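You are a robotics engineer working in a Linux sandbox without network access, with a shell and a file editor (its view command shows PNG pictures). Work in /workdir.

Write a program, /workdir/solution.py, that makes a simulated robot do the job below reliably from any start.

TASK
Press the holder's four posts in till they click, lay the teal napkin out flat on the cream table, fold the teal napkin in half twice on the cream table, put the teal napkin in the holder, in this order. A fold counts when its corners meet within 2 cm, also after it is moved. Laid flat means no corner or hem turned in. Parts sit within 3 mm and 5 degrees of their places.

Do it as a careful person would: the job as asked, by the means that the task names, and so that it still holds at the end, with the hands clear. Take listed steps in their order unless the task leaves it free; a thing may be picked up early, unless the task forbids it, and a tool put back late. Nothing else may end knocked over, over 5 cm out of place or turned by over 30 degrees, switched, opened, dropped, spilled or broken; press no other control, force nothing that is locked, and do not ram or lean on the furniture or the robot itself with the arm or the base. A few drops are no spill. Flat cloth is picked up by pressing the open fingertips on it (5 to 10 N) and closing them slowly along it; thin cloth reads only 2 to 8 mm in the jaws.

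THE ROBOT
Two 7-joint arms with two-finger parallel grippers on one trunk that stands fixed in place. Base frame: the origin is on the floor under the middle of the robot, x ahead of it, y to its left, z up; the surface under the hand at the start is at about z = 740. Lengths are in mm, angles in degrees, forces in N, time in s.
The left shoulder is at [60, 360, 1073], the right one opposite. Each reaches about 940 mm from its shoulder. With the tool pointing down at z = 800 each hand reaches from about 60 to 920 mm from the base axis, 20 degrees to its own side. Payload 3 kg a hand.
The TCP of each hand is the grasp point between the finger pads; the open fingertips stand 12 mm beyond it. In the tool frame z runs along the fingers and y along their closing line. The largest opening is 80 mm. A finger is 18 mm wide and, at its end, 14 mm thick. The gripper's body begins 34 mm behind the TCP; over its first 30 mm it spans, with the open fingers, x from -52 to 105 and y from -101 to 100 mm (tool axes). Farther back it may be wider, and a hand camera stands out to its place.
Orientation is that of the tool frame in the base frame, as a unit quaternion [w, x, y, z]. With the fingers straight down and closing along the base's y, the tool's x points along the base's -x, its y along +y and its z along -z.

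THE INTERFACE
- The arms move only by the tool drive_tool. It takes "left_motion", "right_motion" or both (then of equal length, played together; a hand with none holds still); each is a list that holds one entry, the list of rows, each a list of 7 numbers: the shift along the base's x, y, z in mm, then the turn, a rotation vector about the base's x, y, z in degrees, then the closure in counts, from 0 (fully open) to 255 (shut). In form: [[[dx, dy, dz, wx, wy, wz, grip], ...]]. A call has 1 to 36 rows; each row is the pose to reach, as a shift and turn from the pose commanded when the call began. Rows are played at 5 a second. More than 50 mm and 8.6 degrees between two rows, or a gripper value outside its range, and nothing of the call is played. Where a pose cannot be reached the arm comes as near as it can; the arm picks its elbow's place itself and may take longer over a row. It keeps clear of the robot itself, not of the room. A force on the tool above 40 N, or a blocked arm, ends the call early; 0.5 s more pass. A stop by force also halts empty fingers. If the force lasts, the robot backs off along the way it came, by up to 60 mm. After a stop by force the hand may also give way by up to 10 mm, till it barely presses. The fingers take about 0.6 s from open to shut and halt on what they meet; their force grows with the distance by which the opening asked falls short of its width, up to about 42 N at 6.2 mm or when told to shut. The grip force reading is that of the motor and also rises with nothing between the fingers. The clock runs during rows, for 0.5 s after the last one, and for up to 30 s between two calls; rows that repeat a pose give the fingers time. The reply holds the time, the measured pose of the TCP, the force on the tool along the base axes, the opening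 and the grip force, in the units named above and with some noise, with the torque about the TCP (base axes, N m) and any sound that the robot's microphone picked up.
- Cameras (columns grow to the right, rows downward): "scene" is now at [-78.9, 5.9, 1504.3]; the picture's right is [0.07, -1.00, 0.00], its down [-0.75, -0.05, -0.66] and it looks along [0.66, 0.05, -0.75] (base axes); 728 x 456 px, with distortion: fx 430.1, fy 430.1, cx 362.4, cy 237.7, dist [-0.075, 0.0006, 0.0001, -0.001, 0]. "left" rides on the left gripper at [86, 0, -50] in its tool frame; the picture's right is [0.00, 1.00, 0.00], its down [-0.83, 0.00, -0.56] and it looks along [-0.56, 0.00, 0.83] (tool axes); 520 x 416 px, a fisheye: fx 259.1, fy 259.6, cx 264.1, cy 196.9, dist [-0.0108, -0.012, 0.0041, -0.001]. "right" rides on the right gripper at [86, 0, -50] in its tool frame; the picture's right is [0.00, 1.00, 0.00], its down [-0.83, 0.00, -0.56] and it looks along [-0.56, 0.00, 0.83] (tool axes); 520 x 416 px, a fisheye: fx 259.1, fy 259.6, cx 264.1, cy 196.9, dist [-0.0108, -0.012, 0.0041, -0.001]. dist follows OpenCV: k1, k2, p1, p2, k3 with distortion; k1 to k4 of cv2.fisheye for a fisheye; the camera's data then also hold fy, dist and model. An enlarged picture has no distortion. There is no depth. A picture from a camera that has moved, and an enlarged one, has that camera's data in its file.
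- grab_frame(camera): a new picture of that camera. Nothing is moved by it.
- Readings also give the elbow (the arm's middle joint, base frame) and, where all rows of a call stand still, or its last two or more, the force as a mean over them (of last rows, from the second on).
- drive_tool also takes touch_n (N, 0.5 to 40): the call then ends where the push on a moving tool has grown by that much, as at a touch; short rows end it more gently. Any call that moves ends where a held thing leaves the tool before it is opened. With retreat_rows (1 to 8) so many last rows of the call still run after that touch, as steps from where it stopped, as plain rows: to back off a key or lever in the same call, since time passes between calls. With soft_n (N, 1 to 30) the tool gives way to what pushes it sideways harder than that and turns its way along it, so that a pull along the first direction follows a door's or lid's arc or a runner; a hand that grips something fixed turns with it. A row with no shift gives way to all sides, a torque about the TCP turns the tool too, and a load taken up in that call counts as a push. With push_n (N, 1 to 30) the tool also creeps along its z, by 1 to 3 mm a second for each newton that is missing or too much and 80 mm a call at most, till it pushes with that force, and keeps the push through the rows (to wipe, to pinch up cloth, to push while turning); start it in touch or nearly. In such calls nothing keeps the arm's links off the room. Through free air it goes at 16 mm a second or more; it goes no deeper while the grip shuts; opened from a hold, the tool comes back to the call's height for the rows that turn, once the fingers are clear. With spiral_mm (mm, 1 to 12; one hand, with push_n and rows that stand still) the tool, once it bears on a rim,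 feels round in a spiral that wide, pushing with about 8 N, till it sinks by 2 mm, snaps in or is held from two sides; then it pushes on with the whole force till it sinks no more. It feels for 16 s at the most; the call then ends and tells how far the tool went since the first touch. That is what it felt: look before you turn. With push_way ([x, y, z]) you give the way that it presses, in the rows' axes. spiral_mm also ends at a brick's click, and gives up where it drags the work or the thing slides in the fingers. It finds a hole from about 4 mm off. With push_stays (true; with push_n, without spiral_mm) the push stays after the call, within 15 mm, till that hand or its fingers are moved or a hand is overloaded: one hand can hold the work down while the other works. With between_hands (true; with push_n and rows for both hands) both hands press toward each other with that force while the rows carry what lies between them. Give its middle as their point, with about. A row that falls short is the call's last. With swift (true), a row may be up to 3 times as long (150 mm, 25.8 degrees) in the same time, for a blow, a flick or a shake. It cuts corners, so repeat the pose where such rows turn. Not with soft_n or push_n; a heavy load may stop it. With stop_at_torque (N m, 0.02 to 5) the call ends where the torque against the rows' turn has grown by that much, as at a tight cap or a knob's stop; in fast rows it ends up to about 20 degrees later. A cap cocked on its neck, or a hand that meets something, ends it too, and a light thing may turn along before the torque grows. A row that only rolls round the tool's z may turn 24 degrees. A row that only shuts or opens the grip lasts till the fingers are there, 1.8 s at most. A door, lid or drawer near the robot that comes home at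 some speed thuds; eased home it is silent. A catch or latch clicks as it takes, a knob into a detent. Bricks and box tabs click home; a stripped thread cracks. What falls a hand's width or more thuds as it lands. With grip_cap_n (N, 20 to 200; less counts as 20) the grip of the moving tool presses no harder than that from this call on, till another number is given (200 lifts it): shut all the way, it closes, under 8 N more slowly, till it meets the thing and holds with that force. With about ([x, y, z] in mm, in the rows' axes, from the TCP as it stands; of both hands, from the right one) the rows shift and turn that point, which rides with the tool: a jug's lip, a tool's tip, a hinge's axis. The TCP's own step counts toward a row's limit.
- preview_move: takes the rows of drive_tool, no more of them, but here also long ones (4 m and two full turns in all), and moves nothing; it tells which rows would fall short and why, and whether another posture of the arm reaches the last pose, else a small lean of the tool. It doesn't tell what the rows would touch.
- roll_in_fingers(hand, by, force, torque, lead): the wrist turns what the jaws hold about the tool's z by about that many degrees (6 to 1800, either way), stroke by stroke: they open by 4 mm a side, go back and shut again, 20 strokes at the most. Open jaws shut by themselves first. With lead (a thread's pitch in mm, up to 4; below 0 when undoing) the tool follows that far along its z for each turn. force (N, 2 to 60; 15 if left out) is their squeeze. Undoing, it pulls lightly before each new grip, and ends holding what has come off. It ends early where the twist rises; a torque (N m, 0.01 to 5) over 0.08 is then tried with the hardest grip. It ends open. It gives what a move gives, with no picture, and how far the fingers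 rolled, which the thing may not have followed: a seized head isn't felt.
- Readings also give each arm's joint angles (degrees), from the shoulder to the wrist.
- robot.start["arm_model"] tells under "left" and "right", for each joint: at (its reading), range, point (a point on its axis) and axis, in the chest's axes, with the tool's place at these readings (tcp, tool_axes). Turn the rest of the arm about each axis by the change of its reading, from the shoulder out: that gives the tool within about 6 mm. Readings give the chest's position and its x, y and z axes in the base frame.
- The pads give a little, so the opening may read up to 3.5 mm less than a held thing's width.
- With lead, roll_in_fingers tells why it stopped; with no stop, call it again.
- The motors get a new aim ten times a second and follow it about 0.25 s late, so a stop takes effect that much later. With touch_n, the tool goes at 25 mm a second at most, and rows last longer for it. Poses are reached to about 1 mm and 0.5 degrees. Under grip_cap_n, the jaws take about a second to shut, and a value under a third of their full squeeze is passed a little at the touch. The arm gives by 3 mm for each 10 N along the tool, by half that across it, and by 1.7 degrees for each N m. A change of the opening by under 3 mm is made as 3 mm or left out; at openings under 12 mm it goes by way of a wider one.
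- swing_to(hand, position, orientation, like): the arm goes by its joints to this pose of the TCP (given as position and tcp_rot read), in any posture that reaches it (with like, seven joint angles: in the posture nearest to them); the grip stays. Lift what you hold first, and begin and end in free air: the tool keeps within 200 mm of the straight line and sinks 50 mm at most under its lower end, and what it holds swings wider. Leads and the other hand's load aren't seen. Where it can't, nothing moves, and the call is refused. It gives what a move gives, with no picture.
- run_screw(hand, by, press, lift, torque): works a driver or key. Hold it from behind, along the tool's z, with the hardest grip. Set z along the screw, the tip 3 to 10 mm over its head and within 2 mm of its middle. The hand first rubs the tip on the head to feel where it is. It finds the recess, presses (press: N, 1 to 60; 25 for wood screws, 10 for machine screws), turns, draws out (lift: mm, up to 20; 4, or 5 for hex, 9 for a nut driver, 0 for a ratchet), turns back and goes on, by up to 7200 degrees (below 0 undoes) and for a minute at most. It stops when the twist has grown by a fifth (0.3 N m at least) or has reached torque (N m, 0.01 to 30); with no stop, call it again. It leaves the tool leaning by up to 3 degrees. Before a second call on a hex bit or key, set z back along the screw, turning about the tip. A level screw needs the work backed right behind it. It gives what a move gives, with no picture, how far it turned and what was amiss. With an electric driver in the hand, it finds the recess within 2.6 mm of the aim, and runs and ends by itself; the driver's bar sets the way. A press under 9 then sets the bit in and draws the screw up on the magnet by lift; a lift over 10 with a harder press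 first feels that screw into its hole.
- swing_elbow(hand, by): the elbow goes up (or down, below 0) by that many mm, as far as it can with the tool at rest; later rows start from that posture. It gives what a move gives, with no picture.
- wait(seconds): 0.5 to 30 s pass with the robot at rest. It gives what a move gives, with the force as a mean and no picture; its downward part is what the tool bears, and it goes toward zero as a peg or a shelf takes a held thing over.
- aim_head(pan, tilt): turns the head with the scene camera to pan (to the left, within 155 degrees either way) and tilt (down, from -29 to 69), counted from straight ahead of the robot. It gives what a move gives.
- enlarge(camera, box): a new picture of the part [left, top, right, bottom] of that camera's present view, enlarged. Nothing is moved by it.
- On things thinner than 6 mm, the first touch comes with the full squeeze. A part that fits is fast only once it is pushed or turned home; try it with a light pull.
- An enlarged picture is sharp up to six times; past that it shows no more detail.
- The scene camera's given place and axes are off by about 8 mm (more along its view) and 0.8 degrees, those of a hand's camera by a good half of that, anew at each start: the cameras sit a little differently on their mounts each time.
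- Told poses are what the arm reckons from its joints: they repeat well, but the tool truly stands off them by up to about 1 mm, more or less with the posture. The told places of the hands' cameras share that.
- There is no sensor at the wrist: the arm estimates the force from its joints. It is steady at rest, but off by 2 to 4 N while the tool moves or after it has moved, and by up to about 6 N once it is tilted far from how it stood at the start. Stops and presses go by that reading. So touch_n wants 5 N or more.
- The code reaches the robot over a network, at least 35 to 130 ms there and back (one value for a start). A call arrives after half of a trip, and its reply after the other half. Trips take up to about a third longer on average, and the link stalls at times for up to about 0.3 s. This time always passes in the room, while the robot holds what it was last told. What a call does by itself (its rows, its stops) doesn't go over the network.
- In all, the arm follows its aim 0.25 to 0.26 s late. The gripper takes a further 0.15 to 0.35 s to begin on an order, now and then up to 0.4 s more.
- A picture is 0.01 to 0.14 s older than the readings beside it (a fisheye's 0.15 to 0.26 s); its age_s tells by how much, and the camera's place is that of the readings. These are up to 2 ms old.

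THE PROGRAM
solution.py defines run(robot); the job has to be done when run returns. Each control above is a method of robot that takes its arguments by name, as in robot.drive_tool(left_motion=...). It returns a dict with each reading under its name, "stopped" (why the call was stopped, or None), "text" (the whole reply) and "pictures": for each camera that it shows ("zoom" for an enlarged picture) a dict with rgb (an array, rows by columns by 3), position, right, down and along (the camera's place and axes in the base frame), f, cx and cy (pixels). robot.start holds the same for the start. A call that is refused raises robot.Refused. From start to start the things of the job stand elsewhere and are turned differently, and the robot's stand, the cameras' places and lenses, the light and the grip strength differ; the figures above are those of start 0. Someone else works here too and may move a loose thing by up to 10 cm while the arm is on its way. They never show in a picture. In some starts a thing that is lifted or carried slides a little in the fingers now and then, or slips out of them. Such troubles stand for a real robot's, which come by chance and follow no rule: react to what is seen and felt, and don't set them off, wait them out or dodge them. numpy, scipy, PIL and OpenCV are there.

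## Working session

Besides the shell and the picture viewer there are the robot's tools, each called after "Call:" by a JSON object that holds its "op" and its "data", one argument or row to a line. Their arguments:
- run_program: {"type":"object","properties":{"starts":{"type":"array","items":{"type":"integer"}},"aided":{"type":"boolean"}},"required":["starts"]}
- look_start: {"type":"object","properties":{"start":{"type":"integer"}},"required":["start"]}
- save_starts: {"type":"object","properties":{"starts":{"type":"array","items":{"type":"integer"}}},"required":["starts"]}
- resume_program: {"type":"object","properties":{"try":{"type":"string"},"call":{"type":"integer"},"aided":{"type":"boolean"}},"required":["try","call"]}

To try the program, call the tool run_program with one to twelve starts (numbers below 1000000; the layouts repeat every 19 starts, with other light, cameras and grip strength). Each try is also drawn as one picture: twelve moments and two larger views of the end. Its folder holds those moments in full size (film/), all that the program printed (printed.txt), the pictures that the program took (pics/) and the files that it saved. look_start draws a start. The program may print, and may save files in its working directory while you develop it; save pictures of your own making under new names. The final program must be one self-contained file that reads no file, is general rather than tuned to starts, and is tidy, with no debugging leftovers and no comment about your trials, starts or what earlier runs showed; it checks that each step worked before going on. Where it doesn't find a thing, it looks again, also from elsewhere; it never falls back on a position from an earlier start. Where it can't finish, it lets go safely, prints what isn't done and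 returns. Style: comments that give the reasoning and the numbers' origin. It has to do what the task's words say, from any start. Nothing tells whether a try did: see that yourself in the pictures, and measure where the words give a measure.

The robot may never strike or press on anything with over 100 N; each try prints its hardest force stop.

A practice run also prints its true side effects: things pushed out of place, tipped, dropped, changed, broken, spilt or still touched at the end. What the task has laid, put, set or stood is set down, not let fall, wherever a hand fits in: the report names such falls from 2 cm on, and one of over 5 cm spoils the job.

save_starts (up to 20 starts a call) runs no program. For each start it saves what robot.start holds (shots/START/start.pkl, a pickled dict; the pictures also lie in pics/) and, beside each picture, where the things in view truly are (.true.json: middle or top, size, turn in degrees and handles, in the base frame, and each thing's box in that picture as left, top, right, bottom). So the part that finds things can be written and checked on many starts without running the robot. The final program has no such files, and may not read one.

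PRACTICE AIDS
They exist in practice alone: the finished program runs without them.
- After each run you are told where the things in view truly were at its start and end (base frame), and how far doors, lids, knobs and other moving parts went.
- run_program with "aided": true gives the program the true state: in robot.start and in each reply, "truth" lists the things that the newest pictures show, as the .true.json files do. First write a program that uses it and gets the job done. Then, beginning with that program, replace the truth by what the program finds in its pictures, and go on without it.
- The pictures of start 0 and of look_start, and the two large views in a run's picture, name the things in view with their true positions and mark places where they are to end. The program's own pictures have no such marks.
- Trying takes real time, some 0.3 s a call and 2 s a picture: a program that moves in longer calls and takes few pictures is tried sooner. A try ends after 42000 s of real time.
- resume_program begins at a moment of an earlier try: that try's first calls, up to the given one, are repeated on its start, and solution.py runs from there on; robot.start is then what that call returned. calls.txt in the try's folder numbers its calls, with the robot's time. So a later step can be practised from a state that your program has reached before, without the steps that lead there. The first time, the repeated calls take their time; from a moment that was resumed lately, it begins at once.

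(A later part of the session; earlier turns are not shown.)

```bash
cd /workdir; cat src/lg.sh; ls runs | tr '\n' ' '; echo; for r in runs/*; do f=$(ls $r/log.txt 2>/dev/null); [ -n "$f" ] && grep -H -E "^SEE (f1|f2|fold_first|fold_second|loaded)" $f | cut -c1-220; done | tail -70
```

```text
#!/bin/bash
# usage: lg.sh RUNDIR [sed range | -N for tail] [width] [extra grep -v]
f() { grep -v "ELBOW\|   holder \[\|mounts\|   block \[\|   post \[\|as was asked\|   bar \|   lying \[${4:+\|$4}" $1/log.txt | sed 's/; the commanded pose.*{/ {/; s/stopped in //; s/ lean \[ *-\?0\.[0-9]* *-\?0\.[0-9]* *\]//g; s/np.float64//g; s/array//g; s/\.0\b//g; s/  */ /g' | cut -c1-${3:-150}; }
if [[ $2 == -* ]]; then f "$@" | tail $2; else f "$@" | sed -n "${2:-1,40}p"; fi
002_start1 003_start0 004_start0 005_start18 005_start5 005_start9 006_start0 006_start17 006_start18 006_start2 006_start24 006_start7 007_start0 007_start18 007_start24 007_start7 008_start7 009_start0 009_start18 009_start5 009_start7 010_start0 010_start1 010_start15 010_start16 010_start17 010_start18 010_start5 010_start7 011_start1 011_start15 011_start17 011_start32 011_start5 011_start7 012_start32 013_start1 013_start15 013_start32 013_start7 014_start15 015_start1 015_start13 015_start15 015_start17 015_start5 015_start7 016_start0 016_start11 016_start14 016_start16 016_start2 016_start4 016_start7 016_start9 017_start0 017_start11 017_start14 017_start16 017_start4 017_start7 018_start9 019_start9 020_start9 021_start9 022_start9 023_start9 024_start9 025_start9 026_start9 027_start9 028_start9 029_start9 030_start9 031_start9 032_start9 033_start9 034_start9 035_start9 036_start9 037_start9 038_start9 039_start9 040_start9 041_start9 042_start9 043_start0 043_start1 043_start10 043_start11 043_start13 043_start2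 043_start3 043_start4 043_start5 043_start6 043_start7 043_start8 044_start7 045_start7 046_start7 047_start7 048_start7 049_start7 050_start7 051_start7 052_start0 052_start1 052_start10 052_start11 052_start13 052_start17 052_start2 052_start3 052_start4 052_start5 052_start6 052_start8 053_start0 054_start9 055_start0 055_start1 055_start10 055_start11 055_start15 055_start2 055_start4 055_start5 055_start6 055_start7 055_start8 055_start9 056_start11 057_start11 058_start11 059_start11 060_start11 061_start11 062_start11 063_start11 064_start11 065_start11 066_start11 067_start11 068_start11 069_start11 070_start11 071_start11 072_start11 073_start11 074_start11 075_start11 076_start11 077_start11 078_start11 079_start11 080_start11 081_start11 082_start11 083_start11 084_start11 085_start11 086_start17 087_start17 088_start11 089_start2 089_start8 090_start8 091_start13 092_start13 093_start19 093_start20 093_start21 093_start22 093_start24 093_start26 093_start27 093_start30 093_start32 093_start34 093_start35 093_start36 094_start24 
runs/039_start9/log.txt:SEE loaded [ 590. -134.    0.] 192 178 fill 0.939 area 32 C 4 | open 0.25 top 778 hems 12 19 5 7 diag 9 18 z [759 765 763 759] t 942
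runs/040_start9/log.txt:SEE loaded [ 584. -141.    2.] 197 187 fill 0.923 area 34 C 4 | open 0.26 top 776 hems 9 17 12 8 diag 19 9 z [759 763 759 759] t 943
runs/041_start9/log.txt:SEE loaded [ 606. -135.   -1.] 184 184 fill 0.946 area 32 C 4 | open 0.27 top 773 hems 10 13 17 5 diag 13 14 z [759 762 763 759] t 948
runs/052_start0/log.txt:SEE fold_first [591. 110.  40.] 376 186 fill 0.897 cell 0.0 area 63 C 3 | open 0.49 top 765 hems 373 13 376 18 diag 385 364 z [741 745 741 741] t 924
runs/052_start0/log.txt:SEE fold_first [585. 105.  42.] 368 189 fill 0.912 cell 0.0 area 64 C 4 | open 0.5 top 771 hems 377 27 371 40 diag 384 367 z [741 741 741 742] t 1354
runs/052_start0/log.txt:SEE fold_second [590. 162.  -0.] 208 191 fill 0.884 cell 0.0 area 35 C 2 | open 0.26 top 766 hems 41 44 7 9 diag 3 47 z [741 741 741 741] t 1471
runs/052_start0/log.txt:SEE fold_first [597. 106.  42.] 377 185 fill 0.935 cell 0.0 area 65 C 3 | open 0.5 top 759 hems 370 17 376 18 diag 381 366 z [742 747 741 741] t 2131
runs/052_start0/log.txt:SEE fold_second [588. 160.   0.] 198 185 fill 0.912 cell 0.0 area 33 C 3 | open 0.26 top 760 hems 12 20 3 25 diag 24 19 z [742 750 743 743] t 2171
runs/052_start0/log.txt:SEE fold_first [597. 110.  39.] 377 184 fill 0.905 cell 0.0 area 63 C 3 | open 0.49 top 765 hems 19 372 25 370 diag 389 353 z [741 741 742 750] t 2509
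runs/052_start0/log.txt:SEE fold_first [599. 115.  40.] 377 184 fill 0.902 cell 0.0 area 63 C 3 | open 0.49 top 764 hems 14 373 20 370 diag 384 359 z [741 741 741 745] t 2944
runs/052_start10/log.txt:SEE fold_first [580.  67.  39.] 384 193 fill 0.88 cell 0.0 area 65 C 2 | open 0.51 top 762 hems 370 32 361 38 diag 397 333 z [741 755 741 741] t 2431
runs/052_start10/log.txt:SEE fold_first [581.  60.  41.] 377 189 fill 0.905 cell 0.0 area 65 C 3 | open 0.5 top 764 hems 364 20 379 26 diag 381 362 z [749 751 741 741] t 3918
runs/052_start11/log.txt:SEE fold_first [648.  52.  39.] 383 186 fill 0.926 cell 0.0 area 66 C 3 | open 0.51 top 766 hems 25 372 30 374 diag 395 351 z [741 741 744 745] t 1284
runs/052_start11/log.txt:SEE fold_second [582. 157.  -1.] 225 207 fill 0.795 cell 0.0 area 37 C 3 | open 0.28 top 764 hems 19 85 69 7 diag 70 17 z [741 741 741 741] t 1325
runs/052_start11/log.txt:SEE fold_first [644.  55.  40.] 382 190 fill 0.904 cell 0.0 area 66 C 2 | open 0.51 top 756 hems 357 29 362 20 diag 380 338 z [744 741 747 742] t 1823
runs/052_start11/log.txt:SEE fold_first [649.  57.  39.] 374 189 fill 0.928 cell 0.0 area 65 C 2 | open 0.51 top 758 hems 366 22 378 20 diag 388 356 z [748 742 741 741] t 2297
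runs/052_start11/log.txt:SEE fold_second [592. 154.   1.] 205 179 fill 0.881 cell 0.0 area 32 C 3 | open 0.26 top 763 hems 12 25 5 23 diag 21 26 z [753 743 741 741] t 2336
runs/052_start17/log.txt:SEE fold_first [650.  61.  36.] 369 202 fill 0.937 cell 0.0 area 70 C 1 | open 0.54 top 755 hems 373 32 369 36 diag 378 366 z [741 744 741 741] t 881
runs/052_start17/log.txt:SEE fold_first [645.  60.  41.] 370 187 fill 0.926 cell 0.0 area 64 C 3 | open 0.51 top 767 hems 378 11 368 24 diag 388 358 z [741 741 741 741] t 1666
runs/052_start17/log.txt:SEE fold_second [595. 158.   1.] 200 194 fill 0.906 cell 0.0 area 35 C 2 | open 0.26 top 770 hems 29 12 9 35 diag 40 6 z [741 743 743 742] t 1715
runs/052_start17/log.txt:SEE fold_first [648.  58.  39.] 372 183 fill 0.931 cell 0.0 area 63 C 3 | open 0.5 top 761 hems 20 372 9 377 diag 386 363 z [741 741 741 741] t 2505
runs/052_start17/log.txt:SEE fold_second [598. 161.   2.] 194 187 fill 0.912 cell 0.0 area 33 C 3 | open 0.25 top 767 hems 23 6 17 13 diag 27 15 z [741 741 741 741] t 2547
runs/052_start17/log.txt:SEE fold_first [650.  59.  40.] 375 182 fill 0.919 cell 0.0 area 63 C 4 | open 0.5 top 760 hems 17 377 16 372 diag 389 360 z [741 741 741 741] t 3461
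runs/052_start17/log.txt:SEE fold_second [594. 160.   2.] 198 192 fill 0.88 cell 0.0 area 34 C 3 | open 0.27 top 770 hems 29 10 18 23 diag 39 9 z [741 741 741 741] t 3503
runs/052_start17/log.txt:SEE fold_first [648.  48.  41.] 371 186 fill 0.93 cell 0.0 area 64 C 4 | open 0.5 top 758 hems 367 24 374 13 diag 385 356 z [741 741 741 742] t 4532
runs/052_start17/log.txt:SEE fold_second [592. 163.   3.] 207 184 fill 0.891 cell 0.0 area 34 C 3 | open 0.26 top 766 hems 5 22 10 27 diag 24 26 z [743 741 741 751] t 4579
runs/052_start6/log.txt:SEE fold_first [585. 119.  39.] 379 188 fill 0.904 cell 0.0 area 64 C 4 | open 0.5 top 765 hems 371 12 377 10 diag 383 365 z [742 742 741 741] t 1665
runs/052_start6/log.txt:SEE fold_second [562. 142.   7.] 260 181 fill 0.746 cell 0.0 area 35 C 1 | open 0.28 top 773 hems 9 125 26 144 diag 133 136 z [741 741 741 741] t 1751
runs/052_start6/log.txt:SEE fold_first [571. 111.  41.] 376 182 fill 0.921 cell 0.0 area 63 C 3 | open 0.51 top 765 hems 375 14 372 27 diag 388 359 z [741 741 741 741] t 2584
runs/052_start6/log.txt:SEE fold_first [578. 111.  39.] 374 179 fill 0.918 cell 0.0 area 61 C 2 | open 0.49 top 762 hems 365 22 375 10 diag 384 356 z [741 741 741 742] t 3139
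runs/052_start6/log.txt:SEE fold_first [578. 113.  41.] 374 182 fill 0.923 cell 0.0 area 63 C 4 | open 0.51 top 753 hems 19 368 13 375 diag 387 357 z [741 743 742 741] t 4416
runs/052_start6/log.txt:SEE fold_first [588. 110.  40.] 368 187 fill 0.926 cell 0.0 area 64 C 3 | open 0.49 top 769 hems 8 374 26 372 diag 367 378 z [741 741 743 741] t 5120
runs/052_start6/log.txt:SEE fold_second [588. 161.  -1.] 198 189 fill 0.905 cell 0.0 area 34 C 3 | open 0.26 top 767 hems 19 23 13 11 diag 5 25 z [742 741 741 741] t 5168
runs/080_start11/log.txt:SEE f1 [670.  95.  26.] 385 181 fill 0.893 cell 0.0 area 62 C 1 | open 0.49 top 764 hems 13 368 22 367 diag 359 376 z [741 750 741 741] t 403
runs/080_start11/log.txt:SEE f2 [624. 143.  -6.] 228 211 fill 0.85 cell 0.0 area 41 C 0 | open 0.32 top 768 hems 59 33 34 86 diag 81 59 z [750 741 745 742] t 449
runs/081_start11/log.txt:SEE f1 [682.  80.  29.] 379 179 fill 0.913 cell 0.0 area 62 C 4 | open 0.49 top 758 hems 12 364 4 366 diag 362 368 z [741 751 742 741] t 398
runs/081_start11/log.txt:SEE f2 [682.  79.  29.] 379 179 fill 0.913 cell 0.0 area 62 C 4 | open 0.49 top 758 hems 12 364 4 366 diag 362 368 z [741 751 742 741] t 398
runs/082_start11/log.txt:SEE f1 [662.  73.  29.] 375 176 fill 0.924 cell 0.0 area 61 C 2 | open 0.49 top 768 hems 30 359 8 376 diag 369 366 z [741 751 742 741] t 400
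runs/082_start11/log.txt:SEE f2 [662.  73.  29.] 375 176 fill 0.922 cell 0.0 area 61 C 2 | open 0.49 top 768 hems 30 359 8 376 diag 369 366 z [741 751 742 741] t 400
runs/085_start11/log.txt:SEE f1 [663. 106.  26.] 373 180 fill 0.937 cell 0.0 area 63 C 2 | open 0.49 top 763 hems 15 366 7 375 diag 371 370 z [741 753 742 741] t 400
runs/085_start11/log.txt:SEE f2 [627.  95.  30.] 186 183 fill 0.924 cell 0.0 area 31 C 1 | open 0.27 top 770 hems 18 5 210 226 diag 19 215 z [741 750 748 756] t 444
runs/085_start11/log.txt:SEE loaded [607.  92.  30.] 180 177 fill 0.927 cell 0.0 area 30 C 1 | open 0.27 top 770 hems 18 5 210 226 diag 19 215 z [741 750 748 756] t 568
runs/085_start11/log.txt:SEE loaded [608.  92.  30.] 180 177 fill 0.925 cell 0.0 area 30 C 1 | open 0.27 top 770 hems 18 5 210 226 diag 19 215 z [741 750 748 756] t 686
runs/085_start11/log.txt:SEE loaded [608.  92.  30.] 180 177 fill 0.924 cell 0.0 area 30 C 1 | open 0.27 top 770 hems 18 5 210 226 diag 19 215 z [741 750 748 756] t 807
runs/088_start11/log.txt:SEE f1 [659. 110.  26.] 372 182 fill 0.942 cell 0.0 area 64 C 2 | open 0.5 top 762 hems 12 365 7 376 diag 369 372 z [741 752 742 741] t 400
runs/088_start11/log.txt:SEE f2 [591.  70. -59.] 185 181 fill 0.937 cell 0.0 area 31 C 4 | open 0.26 top 760 hems 4 5 20 26 diag 7 23 z [741 745 745 757] t 446
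runs/088_start11/log.txt:SEE loaded [ 620. -204.  -81.] 186 181 fill 0.893 cell 0.0 area 30 C 3 | open 0.24 top 779 hems 8 4 16 19 diag 9 15 z [761 761 762 773] t 531
runs/093_start20/log.txt:SEE fold_first [644. 103.  30.] 374 176 fill 0.95 cell 0.0 area 63 C 3 | open 0.51 top 760 hems 359 25 351 7 diag 347 363 z [743 755 744 744] t 1376
runs/093_start24/log.txt:SEE fold_first [661. 110.  29.] 370 183 fill 0.938 cell 0.0 area 63 C 4 | open 0.51 top 754 hems 372 10 375 7 diag 372 375 z [744 744 741 747] t 2343
runs/093_start24/log.txt:SEE fold_second [564.  83.  30.] 186 185 fill 0.916 cell 0.0 area 32 C 4 | open 0.26 top 762 hems 25 8 31 13 diag 28 28 z [760 744 741 750] t 2393
runs/093_start24/log.txt:SEE loaded [ 591. -193.   -3.] 185 181 fill 0.93 cell 0.0 area 31 C 4 | open 0.25 top 784 hems 23 15 16 9 diag 18 15 z [782 765 764 777] t 2498
runs/093_start30/log.txt:SEE fold_first [677.  99.  25.] 384 178 fill 0.935 cell 0.0 area 64 C 4 | open 0.5 top 756 hems 4 377 2 373 diag 373 377 z [742 741 741 742] t 715
runs/093_start30/log.txt:SEE fold_first [637.  69.  33.] 374 182 fill 0.924 cell 0.0 area 63 C 4 | open 0.49 top 761 hems 373 6 375 7 diag 375 373 z [742 746 741 741] t 1937
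runs/093_start30/log.txt:SEE fold_second [592.  48. -52.] 181 180 fill 0.916 cell 0.0 area 30 C 0 | open 0.26 top 775 hems 66 145 198 4 diag 200 65 z [741 746 749 741] t 1987
runs/093_start30/log.txt:SEE fold_first [661.  87.  30.] 372 182 fill 0.939 cell 0.0 area 64 C 4 | open 0.51 top 756 hems 356 38 376 6 diag 374 359 z [745 742 745 745] t 2326
runs/093_start30/log.txt:SEE fold_second [588.  50.  34.] 186 185 fill 0.913 cell 0.0 area 31 C 4 | open 0.26 top 769 hems 35 44 37 28 diag 10 12 z [745 743 745 752] t 2378
runs/093_start30/log.txt:SEE loaded [ 583. -218.   -4.] 193 179 fill 0.911 cell 0.0 area 31 C 3 | open 0.24 top 792 hems 42 37 37 20 diag 31 27 z [789 765 759 788] t 2472
runs/093_start32/log.txt:SEE fold_first [628.  90.  32.] 375 180 fill 0.914 cell 0.0 area 62 C 3 | open 0.49 top 764 hems 5 376 4 373 diag 376 372 z [742 741 742 743] t 1542
runs/093_start32/log.txt:SEE fold_second [611.  62. -45.] 184 183 fill 0.904 cell 0.0 area 30 C 0 | open 0.26 top 776 hems 14 232 223 19 diag 238 23 z [741 742 759 751] t 1589
runs/093_start32/log.txt:SEE fold_first [656. 100.  28.] 362 186 fill 0.937 cell 0.0 area 63 C 2 | open 0.48 top 768 hems 11 369 9 370 diag 367 372 z [749 741 741 746] t 2816
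runs/093_start32/log.txt:SEE fold_second [574.  86.  32.] 196 191 fill 0.848 cell 0.0 area 32 C 2 | open 0.26 top 779 hems 17 21 14 15 diag 5 25 z [742 756 741 746] t 2866
runs/093_start36/log.txt:SEE fold_first [658. 115.  29.] 375 184 fill 0.918 cell 0.0 area 63 C 4 | open 0.51 top 756 hems 3 376 1 374 diag 373 377 z [741 741 741 742] t 926
runs/093_start36/log.txt:SEE fold_second [588.  54. -65.] 187 176 fill 0.899 cell 0.0 area 30 C 3 | open 0.25 top 767 hems 26 32 2 17 diag 18 34 z [758 758 741 742] t 971
runs/093_start36/log.txt:SEE fold_first [713.  84. -88.] 368 251 fill 0.896 cell 0.0 area 83 C 0 | open 0.61 top 770 hems 99 275 115 360 diag 329 336 z [741 741 741 741] t 2124
runs/093_start36/log.txt:SEE fold_first [635.  95.  31.] 372 173 fill 0.922 cell 0.0 area 60 C 3 | open 0.48 top 768 hems 20 366 3 346 diag 346 366 z [742 741 741 743] t 2398
```

```bash
cd /workdir; src/lg.sh runs/088_start11 1,90p 200; cat /tmp/seq.py; wc -l runs/088_start11/calls.txt; ls runs/088_start11
```

```text
import sys,pickle,cv2,numpy as np
# usage: seq.py run tags(comma) cols scale [from..to]  : pictures in order of taking
run,tags,cols,sc=sys.argv[1],sys.argv[2].split(','),int(sys.argv[3]),float(sys.argv[4]); out=[]
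for r in run.split(','):
  D=[d for d in pickle.load(open(f'/workdir/runs/{r}/seen.pkl','rb')) if d['tag'] in tags]
  if len(sys.argv)>5:
    a,b=sys.argv[5].split('..'); D=D[int(a):int(b)+1]
  for d in D:
    im=d['picture']['rgb'][...,::-1]
    if d['camera']!='scene': im=im[:350,40:480]
    im=cv2.resize(im,(int(440*sc),int(350*sc)),interpolation=cv2.INTER_AREA)
    im=np.clip(255*(im/255.)**.6,0,255).astype(np.uint8)
    cv2.putText(im,f"{r.split('start')[1]} {d['tag']} {d['camera'][0]}",(3,13),0,.45,(0,0,255),1); out.append(im)
while len(out)%cols: out.append(out[0]*0)
cv2.imwrite('/workdir/v/a.png',np.vstack([np.hstack(out[k:k+cols]) for k in range(0,len(out),cols)]))
352 runs/088_start11/calls.txt
calls.txt
film
film.png
log.txt
pics
printed.txt
seen.pkl
solution.py
state.pklsed: -e expression #1, char 6: extra characters after command
```

```bash
cd /workdir; for r in 24 30 32 36; do echo == $r; grep -E "@|pinch.*<.*<|SEE fold|SEE loaded|left behind|  end |lying" runs/093_start$r/log.txt | awk '/SEE fold_first/{f=1} f' | grep -A14 -E "SEE fold_first" | grep -E "@|SEE" | cut -c1-170 | head -24; done
```

```text
== 24
SEE fold_first [661. 110.  29.] 370 183 fill 0.938 cell 0.0 area 63 C 4 | open 0.51 top 754 hems 372 10 375 7 diag 372 375 z [744 744 741 747] t 2343
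  @held 142 [3.5, 11.7] [[-1, 14, -7], [323, 28, -27], [322, 37, -30], [-1, 14, -12]]
  @drawn 142 [3.5, 11.7] [[-1, 15, -6], [218, 40, -119], [217, 50, -122], [-1, 14, -11]]
  @down 141 [3.5, 11.7] [[-1, 15, -7], [44, 25, -12], [44, 34, -15], [-1, 14, -11]]
  @after 143 [65.5, 65.7] [[-4, 17, -185], [13, 24, -201], [11, 31, -204], [-12, 14, -195]]
SEE fold_second [564.  83.  30.] 186 185 fill 0.916 cell 0.0 area 32 C 4 | open 0.26 top 762 hems 25 8 31 13 diag 28 28 z [760 744 741 750] t 2393
== 30
SEE fold_first [677.  99.  25.] 384 178 fill 0.935 cell 0.0 area 64 C 4 | open 0.5 top 756 hems 4 377 2 373 diag 373 377 z [742 741 741 742] t 715
  @down 230 [2.1, 1.9] [[341, 51, 8], [309, -268, -13], [-19, -242, -14], [7, 1, -14]]
  @down 229 [1.8, 1.6] [[-243, 82, -16], [-284, -238, 5], [-12, -239, -16], [19, 31, -16]]
  @down 241 [3.0, 1.9] [[3, -14, -14], [-11, -275, -13], [324, -317, -13], [315, 41, 3]]
  @down 227 [2.2, 2.2] [[-357, 64, -16], [-331, -306, -3], [16, -226, 8], [12, 26, -7]]
SEE fold_first [637.  69.  33.] 374 182 fill 0.924 cell 0.0 area 63 C 4 | open 0.49 top 761 hems 373 6 375 7 diag 375 373 z [742 746 741 741] t 1937
  @held 143 [10.7, 3.3] [[322, 18, -27], [-4, 11, -16], [-29, 13, -28], [325, 22, -28]]
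  @drawn 143 [10.7, 3.3] [[214, 29, -123], [-6, 11, -17], [-33, -123, -123], [214, 32, -124]]
  @down 142 [10.7, 3.3] [[45, 20, -13], [-7, 11, -14], [-109, -104, -4], [45, 19, -15]]
  @after 143 [66.5, 65.5] [[21, 19, -204], [-44, 10, -199], [-139, -100, -196], [21, 16, -204]]
SEE fold_second [592.  48. -52.] 181 180 fill 0.916 cell 0.0 area 30 C 0 | open 0.26 top 775 hems 66 145 198 4 diag 200 65 z [741 746 749 741] t 1987
SEE fold_first [661.  87.  30.] 372 182 fill 0.939 cell 0.0 area 64 C 4 | open 0.51 top 756 hems 356 38 376 6 diag 374 359 z [745 742 745 745] t 2326
  @held 141 [2.2, 3.1] [[0, 9, 15], [310, -5, -27], [327, 29, -24], [-1, 4, 2]]
  @drawn 142 [2.2, 3.1] [[0, 10, 15], [203, -3, -122], [220, 31, -119], [0, 4, 2]]
  @down 141 [2.2, 3.1] [[0, 10, 15], [22, -3, -16], [45, 31, -9], [-1, 4, 2]]
  @after 142 [66.0, 66.3] [[8, 24, -200], [-12, -5, -202], [16, 29, -200], [-9, 2, -193]]
SEE fold_second [588.  50.  34.] 186 185 fill 0.913 cell 0.0 area 31 C 4 | open 0.26 top 769 hems 35 44 37 28 diag 10 12 z [745 743 745 752] t 2378
== 32
SEE fold_first [628.  90.  32.] 375 180 fill 0.914 cell 0.0 area 62 C 3 | open 0.49 top 764 hems 5 376 4 373 diag 376 372 z [742 741 742 743] t 1542
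  @held 141 [11.0, 10.1] [[330, 4, -28], [331, 7, -29], [-39, 18, -29], [-2, 14, 10]]
  @drawn 141 [11.0, 10.1] [[229, 15, -122], [231, 17, -123], [-44, -135, -123], [-3, 14, 9]]
  @down 141 [10.8, 10.3] [[47, 25, -10], [49, 18, -9], [-140, -121, 8], [-2, 13, 10]]
  @after 142 [65.5, 65.7] [[21, 33, -204], [25, 20, -203], [-152, -131, -186], [5, 27, -194]]
SEE fold_second [611.  62. -45.] 184 183 fill 0.904 cell 0.0 area 30 C 0 | open 0.26 top 776 hems 14 232 223 19 diag 238 23 z [741 742 759 751] t 1589
SEE fold_first [656. 100.  28.] 362 186 fill 0.937 cell 0.0 area 63 C 2 | open 0.48 top 768 hems 11 369 9 370 diag 367 372 z [749 741 741 746] t 2816
  @held 143 [2.5, 3.4] [[1, 9, 17], [0, 16, 4], [322, 8, -29], [324, -1, -24]]
  @drawn 143 [2.5, 3.4] [[1, 10, 16], [0, 16, 4], [215, 36, -123], [218, 25, -118]]
  @down 143 [2.5, 3.4] [[1, 9, 17], [1, 16, 4], [52, 18, -14], [58, 3, -9]]
  @after 143 [65.9, 66.1] [[16, 21, -203], [7, 22, -189], [21, 22, -204], [27, 10, -199]]
SEE fold_second [574.  86.  32.] 196 191 fill 0.848 cell 0.0 area 32 C 2 | open 0.26 top 779 hems 17 21 14 15 diag 5 25 z [742 756 741 746] t 2866
== 36
SEE fold_first [658. 115.  29.] 375 184 fill 0.918 cell 0.0 area 63 C 4 | open 0.51 top 756 hems 3 376 1 374 diag 373 377 z [741 741 741 742] t 926
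  @held 142 [3.8, 2.8] [[-2, 21, -9], [0, 15, -13], [323, 21, -30], [324, 20, -29]]
  @drawn 142 [3.8, 2.8] [[-2, 20, -9], [0, 14, -13], [215, 3, -123], [216, 3, -122]]
  @down 142 [3.8, 2.9] [[-2, 21, -9], [0, 15, -13], [46, 25, -24], [48, 25, -22]]
  @after 141 [66.2, 65.8] [[16, 18, -186], [-10, 18, -186], [17, 25, -203], [19, 25, -202]]
SEE fold_second [588.  54. -65.] 187 176 fill 0.899 cell 0.0 area 30 C 3 | open 0.25 top 767 hems 26 32 2 17 diag 18 34 z [758 758 741 742] t 971
SEE fold_first [713.  84. -88.] 368 251 fill 0.896 cell 0.0 area 83 C 0 | open 0.61 top 770 hems 99 275 115 360 diag 329 336 z [741 741 741 741] t 2124
  @down 244 [2.2, 2.4] [[-12, 30, -13], [348, 51, -3], [349, -310, -13], [-10, -257, -14]]
  @held 263 [2.2, 2.2] [[-5, 4, -28], [362, 32, -26], [355, -331, -32], [-4, -266, -29]]
  @hang 290 [2.2, 2.2] [[-1, 14, -21], [31, 17, -346], [25, -341, -347], [-5, -288, -28]]
  @down 267 [2.2, 2.2] [[0, 16, -16], [-5, 45, -16], [-6, -319, -17], [-2, -282, -17]]
  @after 348 [58.1, 57.6] [[-6, -14, -203], [-5, 6, -204], [-8, -360, -204], [-6, -360, -202]]
SEE fold_first [635.  95.  31.] 372 173 fill 0.922 cell 0.0 area 60 C 3 | open 0.48 top 768 hems 20 366 3 346 diag 346 366 z [742 741 741 743] t 2398
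  @down 244 [2.3, 2.2] [[-348, 65, -5], [14, 28, -12], [25, -252, -17], [-338, -295, -9]]
  @down 228 [2.3, 2.4] [[-12, 0, -16], [342, 66, -9], [343, -305, -16], [0, -252, -5]]
  @down 243 [2.3, 2.3] [[-354, 65, -17], [13, 29, -11], [22, -254, -17], [-333, -305, -6]]
  @down 245 [2.3, 2.0] [[307, 65, -13], [8, 24, -11], [6, -259, -15], [286, -310, -16]]
```

```bash
cd /workdir; src/lg.sh runs/088_start11 1,90 200; python3 - <<'E'
import pickle
for r in ('093_start24','093_start36','093_start30','093_start32','088_start11'):
    D=pickle.load(open(f'/workdir/runs/{r}/seen.pkl','rb'))
    T=[d['tag'] for d in D]
    print(r,[(i,t) for i,t in enumerate(T) if t in('drawn',)])
E
```

```text
SEE s0 [665. 76. 0.] 379 363 fill 0.937 cell 0.74 area 129 C 3 | open 0.97 top 755 hems 369 370 364 352 diag 525 504 z [742 752 741 741] t 350
 shift left [-4.5 3. ] 0.97
 shift right [-3. 0.] 0.97
 end left [-4.5 3. ] [-2.4 4.3] [(1, 2, 4)]
 end right [-3. 0.] [-0.8 0.2] [(2, 2, 2)]
 pinch <[476.6 233.8 752.9] yaw 0 lean [-6. -0.]> <[478.2 -76.3 752. ] yaw 0> off [1.3 0. 0.2] [ 1.8 0.1 -0.1] F [7.6 7.3] w [2, 2.2] t 366.3
 @held 267 [2, 2.2] [[365, 59, -30], [-2, 15, -19], [-3, -268, -30], [359, -306, -30]]
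 taut 267 289 [-3.2 1.5] [-2.9 0.5]
 @hang 289 [2, 2.2] [[11, 48, -342], [2, 14, -18], [-2, -300, -25], [20, -306, -342]]
 lying left (([-16.8, 20.8]), [(0, 0, -1)])
 lying right (([-24.9, 22.2]), [(3, 3, 0)])
 lying left (([-2.3, -1.7]), [(0, 2, -2)])
 lying right (([-2., 1.]), [(3, 5, 0)])
 @down 267 [2, 2.2] [[-7, 52, -14], [-2, 15, -13], [-1, -282, -14], [-3, -318, -14]]
 @after 348 [58, 58] [[-7, 15, -204], [-3, 11, -193], [-6, -354, -203], [-5, -361, -204]]
SEE f1 [659. 110. 26.] 372 182 fill 0.942 cell 0 area 64 C 2 | open 0.5 top 762 hems 12 365 7 376 diag 369 372 z [741 752 742 741] t 400
misfit 10.6204833984375
 shift left [-4.5 0. ] 0.94
 shift right [-3. 0.] 0.84
 end left [-4.5 0. ] [-2.3 -5.9] [(2, 8, 7), (3, 0, 7)]
 end right [-3. 0.] [-2.7 5.8] []
 pinch <[474.6 99.4 752. ] yaw -64> <[543.2 -29.5 753.9] yaw 116 lean [-6.6 13.5]> off [1.3 0.2 0.1] [ 1.6 -0.1 -0.2] F [5.8 7.5] w [2.8, 2.8] t 417.3
 @held 146 [2.8, 2.8] [[325, 19, -29], [321, 15, -18], [1, 15, 15], [0, 7, -13]]
 left behind left 0
 left behind right 0
 @drawn 147 [2.8, 2.8] [[222, 22, -123], [217, 18, -112], [0, 14, 15], [0, 7, -13]]
 lying left (([ 3.5, -2. ]), [(0, 2, -2), (1, 7, 1)])
 lying right (([-0.2, -0. ]), [])
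 lying left (([2.3, 0.8]), [(0, -1, -1), (1, 4, 2)])
 lying right (([0.7, 0.1]), [])
 @down 147 [2.8, 2.8] [[47, 23, -27], [42, 20, -15], [1, 15, 15], [0, 7, -13]]
 @open 148 [65.8, 65.5] [[14, 24, -26], [14, 23, -21], [15, 18, -21], [4, 6, -10]]
 @after 148 [65.8, 65.5] [[-31, 27, -204], [-32, 26, -200], [-30, 22, -200], [-39, 9, -188]]
SEE f2 [591. 70. -59.] 185 181 fill 0.937 cell 0 area 31 C 4 | open 0.26 top 760 hems 4 5 20 26 diag 7 23 z [741 745 745 757] t 446
misfit 9.70269775390625
 slide: holder [ 656.7 -333.1 -2. ] goal [ 580. -208.4 0. ] [([658, -333, 749], 0, -92)] t 446.5
 grip right <[ 659.6 -213.2 792. ] yaw 13> w 14 t 460.1
 slid <[ 660.9 -212.2 792. ] yaw 13> <[580. -87.4 792. ] yaw 15> [ 1.8 -2.7 0.9] [0.18, -0.06, 0.08]
 slide: holder [ 604.1 -208.2 9.8] goal [ 580. -208.4 0. ] [([604, -208, 749], 0, -80)] t 470
 grip right <[581.5 -92. 792. ] yaw 32> w 14 t 481.7
 slid <[583.5 -89. 792. ] yaw 32> <[580. -87.4 792. ] yaw 22> [ 1.8 -2.1 -0.4] [0.11, -0.11, 0.41]
SEE fetched [591. 71. -59.] 185 181 fill 0.936 cell 0 area 31 C 4 | open 0.26 top 760 hems 4 5 20 26 diag 7 23 z [741 745 745 757] t 490
 shift left [-7.5 -1.5] 0.92
 shift right [-7.5 0. ] 0.89
 end left [-7.5 -1.5] [-8.8 0.6] [(0, 1, 0), (1, 2, 0), (2, 0, 5), (3, 10, 18)]
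 end right [-7.5 0. ] [-7. -0.9] []
 pinch <[601.1 163.7 752.7] yaw -59 lean [ 2.6 -4.3]> <[676.4 38.7 753.4] yaw 121 lean [-5.1 8.6]> off [ 1.7 -0.2 0.1] [ 2.3 0.6 -0.2] F [8.1 6.9] w [4.8, 4.5] t 507.9
 @held 145 [4.8, 4.5] [[1, 20, -11], [1, 20, -7], [1, 20, 1], [19, 6, 19]]
 left behind left 0
 left behind right 0
 @hang 145 [4.8, 4.5] [[2, 20, -12], [2, 20, -6], [1, 19, 2], [18, 5, 20]]
 @down 145 [4.8, 4.5] [[1, 20, -11], [1, 20, -7], [2, 19, 2], [18, 6, 20]]
 @after 146 [79.5, 80] [[-1, 16, -184], [6, 18, -184], [6, 22, -183], [14, 13, -172]]
SEE loaded [ 620. -204. -81.] 186 181 fill 0.893 cell 0 area 30 C 3 | open 0.24 top 779 hems 8 4 16 19 diag 9 15 z [761 761 762 773] t 531
093_start24 [(203, 'drawn'), (204, 'drawn')]
093_start36 [(54, 'drawn'), (55, 'drawn')]
093_start30 [(159, 'drawn'), (160, 'drawn'), (215, 'drawn'), (216, 'drawn')]
093_start32 [(82, 'drawn'), (83, 'drawn'), (236, 'drawn'), (237, 'drawn')]
088_start11 [(20, 'drawn'), (21, 'drawn')]
```

```bash
cd /workdir; cat > /tmp/sq2.py <<'E'
import sys,pickle,cv2,numpy as np
# usage: sq2.py cols scale run:i,j,k ... : crops round the fingers
cols,sc=int(sys.argv[1]),float(sys.argv[2]); out=[]
for a in sys.argv[3:]:
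  r,idx=a.split(':'); D=pickle.load(open(f'/workdir/runs/{r}/seen.pkl','rb'))
  for i in (idx.split(',') if idx[0].isdigit() else [i for i,d in enumerate(D) if d['tag'] in idx.split(',')]):
    d=D[int(i)]; im=d['picture']['rgb'][...,::-1]
    if d['camera']!='scene': im=im[70:330,114:414]
    im=cv2.resize(im,(int(300*sc),int(260*sc)),interpolation=cv2.INTER_AREA if sc<1 or d['camera']=='scene' else cv2.INTER_CUBIC)
    im=np.clip(255*(im/255.)**.6,0,255).astype(np.uint8)
    cv2.putText(im,f"{r.split('start')[1]} {i} {d['tag']} {d['camera'][0]}",(3,13),0,.45,(0,0,255),1); out.append(im)
while len(out)%cols: out.append(out[0]*0)
cv2.imwrite('/workdir/v/a.png',np.vstack([np.hstack(out[k:k+cols]) for k in range(0,len(out),cols)]))
E
python3 - <<'E'
import pickle
for r,a,b in (('093_start24',198,216),('093_start36',50,66)):
    D=pickle.load(open(f'/workdir/runs/{r}/seen.pkl','rb'))
    print(r,[(i,D[i]['tag'],D[i]['camera'][0]) for i in range(a,b)])
E
python3 /tmp/sq2.py 5 1.1 093_start24:199,201,203,209,213,200,202,204,210,213 093_start36:50,52,54,60,64,51,53,55,61,64
```

```text
093_start24 [(198, 'fold_first', 's'), (199, 'hover', 'l'), (200, 'hover', 'r'), (201, 'held', 'l'), (202, 'held', 'r'), (203, 'drawn', 'l'), (204, 'drawn', 'r'), (205, 'arc', 'l'), (206, 'arc', 'r'), (207, 'arc', 'l'), (208, 'arc', 'r'), (209, 'down', 'l'), (210, 'down', 'r'), (211, 'after', 'l'), (212, 'after', 'r'), (213, 'fold_second', 's'), (214, 'fetched', 's'), (215, 'hover', 'l')]
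093_start36 [(50, 'hover', 'l'), (51, 'hover', 'r'), (52, 'held', 'l'), (53, 'held', 'r'), (54, 'drawn', 'l'), (55, 'drawn', 'r'), (56, 'arc', 'l'), (57, 'arc', 'r'), (58, 'arc', 'l'), (59, 'arc', 'r'), (60, 'down', 'l'), (61, 'down', 'r'), (62, 'after', 'l'), (63, 'after', 'r'), (64, 'fold_second', 's'), (65, 's0', 's')]
```

View /workdir/v/a.png

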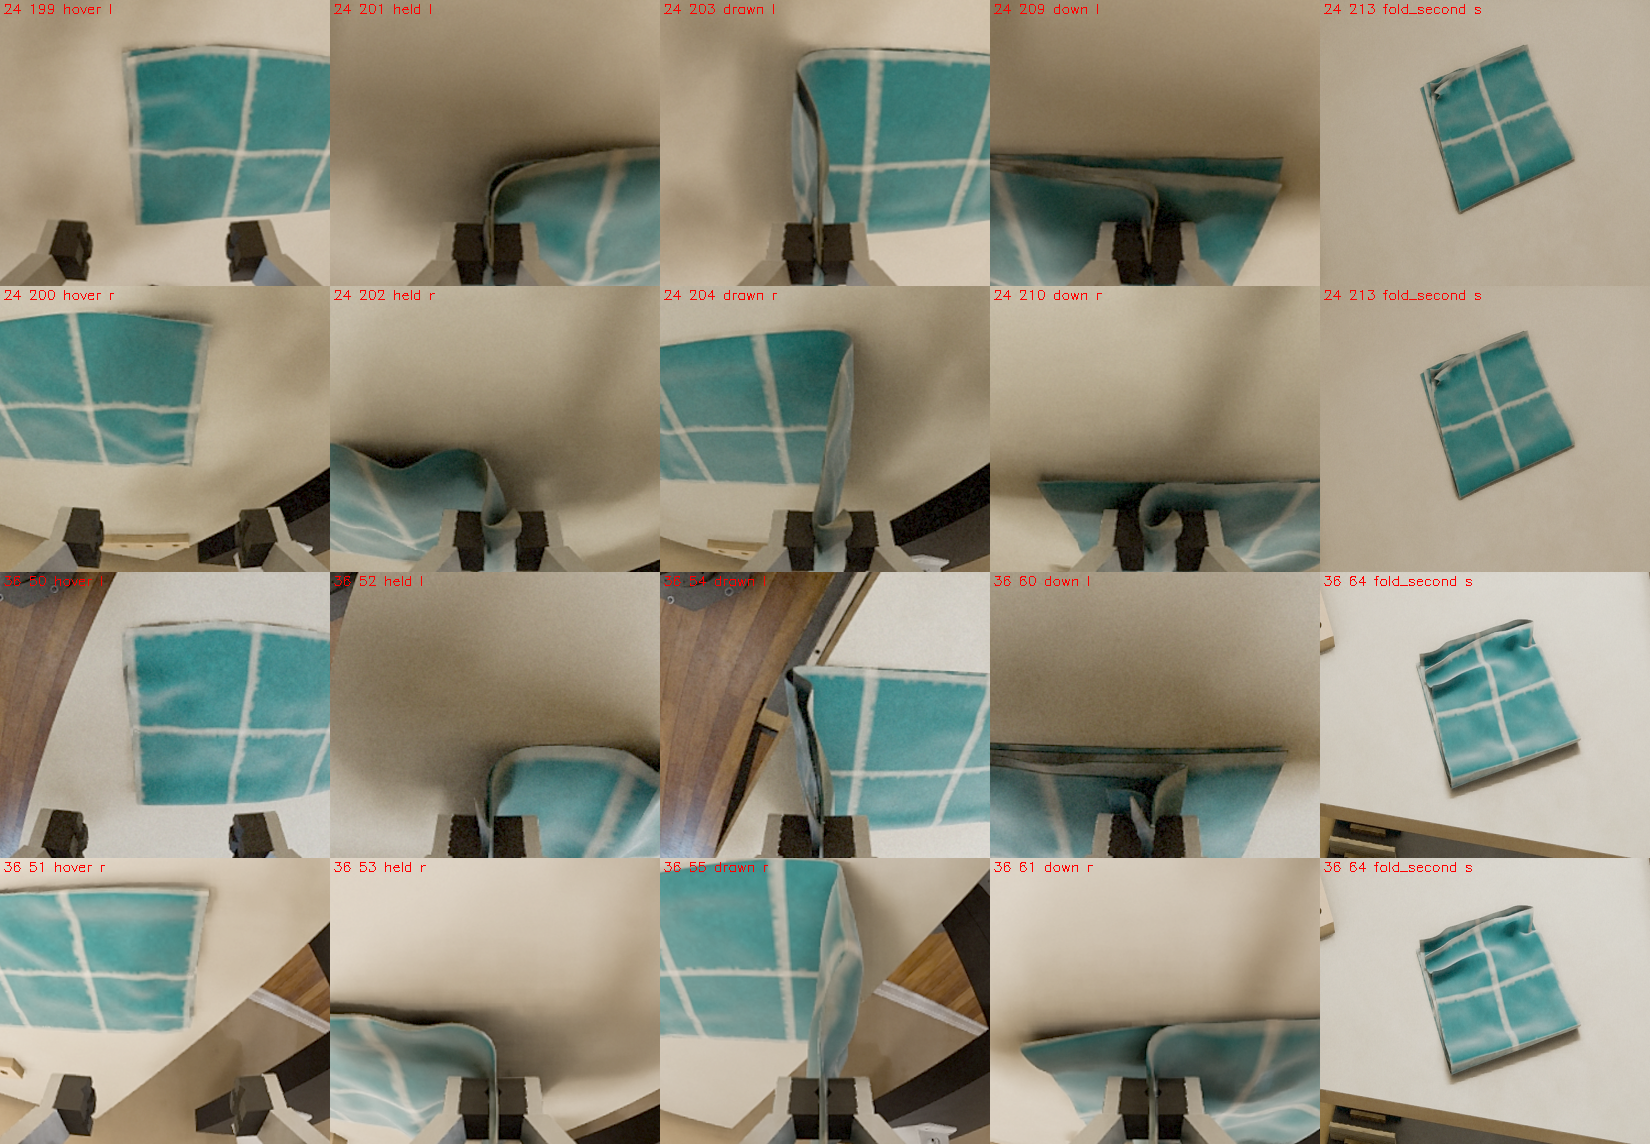

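```bash
cd /workdir; grep -n "def " runs/041_start9/solution.py | tail -30; sed -n '/^def load/,$p' runs/041_start9/solution.py | grep -v "^STATE" | head -70 | cut -c1-200; echo ------; sed -n '/def fold_second/,/def strip_misfit\|def is_\|def fetch_holder/p' runs/052_start0/solution.py | cut -c1-170; sed -n '/    def load/,/def is_loaded/p' runs/052_start0/solution.py | cut -c1-170
```

```text
1678:    def sight(self, outline, pinches, poses):
1693:    def lay_way(self, hold, end, angle, length, way=1):
1708:    def is_flat(self, outline):
1713:    def tip_worth(self, tip):
1716:    def pair_worth(self, a, b):
1726:    def tip_pinch(self, tip):
1729:    def hem_pinches(self, left, right, inward):
1736:    def moves(self, outline):
1756:    def spread(self, outline, pinches, angle, way):
1763:        def route(hold):
1792:    def open_further(self, outline):
1798:    def fold(self, outline, across, insets, jaws, middle, angle):
1809:        def route(hold):
1840:    def fold_first(self, outline):
1845:    def fold_second(self, outline):
1850:    def is_strip(self, outline):
1853:    def is_square(self, outline):
1858:    def fetch_holder(self):
1863:    def load(self, outline):
1874:        def route(hold):
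1899:    def is_loaded(self, outline):
1903:    def run(self):
1928:def nap(rig):
1931:def corners(rig):
1933:def keep(room,tag,v,camera='scene'):
1936:def dump_state(room):
1938:def restore(room):
1941:def told(rig):
1946:def centring(rig,poses,ahead,offset):
1957:def run(robot):
------
    def fold_second(self, outline):
        """Wider jaws, for the lower layer's ridge rises less than the upper one's."""
        inset = dict.fromkeys(HANDS, outline.width / 2 - 78)
        return self.fold(outline, outline.box[2], [inset], 72.0, np.array([575.0, 165.0]), 0)

    def strip_misfit(self, outline):
    def load(self, outline):
        """Lays the napkin down between the posts; its hems come down just behind the nearest one."""
        holder = self.room.holder
        angle = wrap(holder[2], 90)
        hang = FOLD_HANG
        marks = ((-95, hang + 70), (-102, hang + 5), (-55, hang - 15), (0, 112), (60, 38), (85, 14))

        def route(hold):
            lay = [hold.poses(holder[:2] + s * heading(angle), HOLDER_Z + TIP + z, angle) for s, z in marks]
            lift = hold.lift_way(holder[:2] + marks[0][0] * heading(angle), HOLDER_Z + TIP + marks[0][1], angle)
            return [hold.poses(hold.middle, HOLDER_Z + TIP + marks[0][1], hold.angle)] + [
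                poses and {h: pose.at_height(HOLDER_Z + TIP + marks[0][1]) for h, pose in poses.items()} for poses in lift[1:]] + lay[1:]

        return self.take_crease(outline, 0, 76, route, angle, 70)

    def is_loaded(self, outline):
```

```bash
cd /workdir; for r in 036 037 038 039 040 041 042; do echo == $r; grep -E "^SEE|pinch" runs/${r}_start9/log.txt | cut -c1-190 | tail -6; done; for r in runs/05[3-9]* runs/06* runs/07*; do echo -n "$r: "; grep -A3 "^def run" $r/solution.py | tail -3 | tr '\n' ' ' | cut -c1-10; done | head -0
```

```text
== 036
  pinch <[523.  133.8 752. ] yaw -46 lean [ 0. -0.]> <[617.7  25.1 752. ] yaw 134 lean [-0.  0.]> z [754.4 754. ] F [ 9.4 10.3] w [3.4, 2.9] t 840.3
SEE fold2 (array([617.3, 146.5,   0.5]), 201, 189, np.float64(0.964), [C[708 234], C[527 229], C[526  60], C[706  59]]) [([[526, 244, 741], [520, 240, 745], [520, 244, 744], [520, 240, 741]]
== 037
SEE fold2 (array([573.7,  72.8,  44.1]), 376, 196, np.float64(0.938), [C[643 254], C[383  11], C[ 513 -113], C[764 132]]) [([[641, 273, 745], [378, 15, 744], [375, 12, 743], [642, 270, 742]]
== 038
== 039
SEE square [622. 152.  -4.] 190 183 fill 0.948 area 33 C 4 | open 0.26 top 757 hems 6 4 4 6 diag 7 4 z [741 745 744 741] t 905
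  pinch <[684.7 220.7 752. ] yaw -94 lean [-0. -0.]> <[685.9  78.6 752. ] yaw 86 lean [0. 0.]> off [ 0.8 -0.2  3.3] [ 1.  -0.1  2.8] F [9.5 7.7] w [11.3, 9.7] t 919.2
SEE loaded [ 590. -134.    0.] 192 178 fill 0.939 area 32 C 4 | open 0.25 top 778 hems 12 19 5 7 diag 9 18 z [759 765 763 759] t 942
== 040
SEE square [622. 151.  -5.] 191 183 fill 0.947 area 33 C 4 | open 0.26 top 757 hems 6 4 4 6 diag 7 4 z [741 745 744 741] t 906
  pinch <[697.7 218.9 752. ] yaw -95 lean [-0. -0.]> <[693.7  76.8 753.6] yaw 85 lean [ 1. 12.]> off [ 1.5 -0.4  3.1] [0.9 0.  2.3] F [8.  8.5] w [3.1, 2.5] t 919.6
SEE loaded [ 584. -141.    2.] 197 187 fill 0.923 area 34 C 4 | open 0.26 top 776 hems 9 17 12 8 diag 19 9 z [759 763 759 759] t 943
SEE end [ 622. -215.   -6.] 198 186 fill 0.929 area 34 C 4 | open 0.26 top 776 hems 9 16 11 8 diag 19 9 z [759 762 759 759] t 964
== 041
SEE square [622. 151.  -5.] 191 183 fill 0.947 area 33 C 4 | open 0.26 top 757 hems 6 4 4 6 diag 7 4 z [741 745 744 741] t 906
  pinch <[697.7 218.9 752. ] yaw -95 lean [-0. -0.]> <[693.2  76.8 753.6] yaw 85 lean [ 1. 12.]> off [ 0.2 -0.2  3.2] [0.3 0.3 2.2] F [9.5 9. ] w [3.1, 3.6] t 919.0
SEE loaded [ 606. -135.   -1.] 184 184 fill 0.946 area 32 C 4 | open 0.27 top 773 hems 10 13 17 5 diag 13 14 z [759 762 763 759] t 948
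== 042
SEE s0 [647.  77. -85.] 360 332 fill 0.918 area 110 C 1 | open 0.83 top 767 hems 349 220 337 289 diag 439 412 z [750 741 767 752] t 1969
  pinch <[490.6 223.1 752. ] yaw -41 lean [ 0. -0.]> <[550.9 -83.7 752. ] yaw 65 lean [0. 0.]> off [0.2 0.2 1.8] [ 0.7 -0.   2.1] F [5.1 7.1] w [2.0, 1.7] t 1981.3
SEE s0 [643.  91.  86.] 361 328 fill 0.938 area 111 C 2 | open 0.82 top 760 hems 349 278 370 256 diag 453 441 z [759 747 747 741] t 2019
  pinch <[507.2 257.4 752. ] yaw -6 lean [ 0. -0.]> <[475.  -48.9 752. ] yaw -6 lean [ 0. -0.]> off [ 0.4 -0.6  1.9] [0.7 0.3 1.8] F [6.3 6.5] w [2.0, 2.0] t 2031.2
SEE s0 [572.  86.   1.] 362 362 fill 0.948 area 124 C 4 | open 0.94 top 758 hems 366 363 351 355 diag 520 494 z [741 750 744 741] t 2054
  pinch <[740.6 248.9 752. ] yaw 2 lean [0. 0.]> <[748.8 -62.  752. ] yaw 2 lean [0. 0.]> off [ 0.6 -0.   2. ] [-0.  -0.9  2.2] F [7.4 5.9] w [2.0, 2.0] t 2068.3
```

```bash
cd /workdir; grep -n "enlarge" runs/088_start11/calls.txt | tail -8; sed -n '225,262p' runs/088_start11/calls.txt | cut -c1-140; ls src/z4*.py; cat /tmp/crop.py | head -20
```

```text
166:166 267.9 s enlarge
187:187 306.7 s enlarge
211:211 349.5 s enlarge
213:213 349.6 s enlarge
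250:250 399.7 s enlarge
291:291 446.6 s enlarge
323:323 489.7 s enlarge
352:352 531.4 s enlarge
225 366.4 s grab_frame
226 370.8 s drive_tool
227 372.9 s drive_tool
228 373.7 s drive_tool
229 373.7 s grab_frame
230 373.8 s grab_frame
231 379.7 s drive_tool
232 379.8 s grab_frame
233 380.0 s grab_frame
234 382.1 s drive_tool
235 382.1 s grab_frame
236 382.3 s grab_frame
237 384.4 s drive_tool
238 385.9 s drive_tool
239 387.5 s drive_tool
240 387.5 s grab_frame
241 387.6 s grab_frame
242 390.5 s drive_tool
243 391.9 s drive_tool
244 393.4 s drive_tool
245 393.4 s grab_frame
246 393.5 s grab_frame
247 396.2 s swing_to
248 399.5 s swing_to
249 399.6 s grab_frame
250 399.7 s enlarge
251 399.8 s preview_move
252 405.2 s drive_tool
253 405.2 s grab_frame
254 405.3 s grab_frame
255 406.6 s drive_tool
256 410.1 s drive_tool
257 411.7 s drive_tool
258 413.2 s drive_tool
259 416.2 s drive_tool
260 417.3 s drive_tool
261 417.4 s grab_frame
262 417.4 s grab_frame
src/z4.py
src/z40.py
src/z41.py
src/z42.py
src/z43.py
src/z44.py
src/z45.py
import sys,pickle,cv2,numpy as np
# usage: crop.py cols scale x0,y0,x1,y1 run:tag:cam[:i] ...
cols,sc=int(sys.argv[1]),float(sys.argv[2]); x0,y0,x1,y1=map(int,sys.argv[3].split(',')); out=[]
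for a in sys.argv[4:]:
    run,tags,cam,*i=a.split(':')
    for tag in tags.split(','):
        D=[d for d in pickle.load(open(f'/workdir/runs/{run}/seen.pkl','rb')) if d['tag']==tag and d['camera'][0] in cam]
        for d in ([D[int(k)] for k in i[0].split(',')] if i else D):
            im=d['picture']['rgb'][y0:y1,x0:x1,::-1]; im=cv2.resize(im,None,fx=sc,fy=sc,interpolation=cv2.INTER_AREA if sc<1 else cv2.INTER_CUBIC)
            im=np.clip(255*(im/255.)**.6,0,255).astype(np.uint8)
            cv2.putText(im,f"{run[:3]}.{run.split('start')[1]} {tag} {d['camera'][0]}",(3,13),0,.45,(0,0,255),1); out.append(im)
while len(out)%cols: out.append(out[0]*0)
cv2.imwrite('/workdir/v/a.png',np.vstack([np.hstack(out[k:k+cols]) for k in range(0,len(out),cols)]))
```

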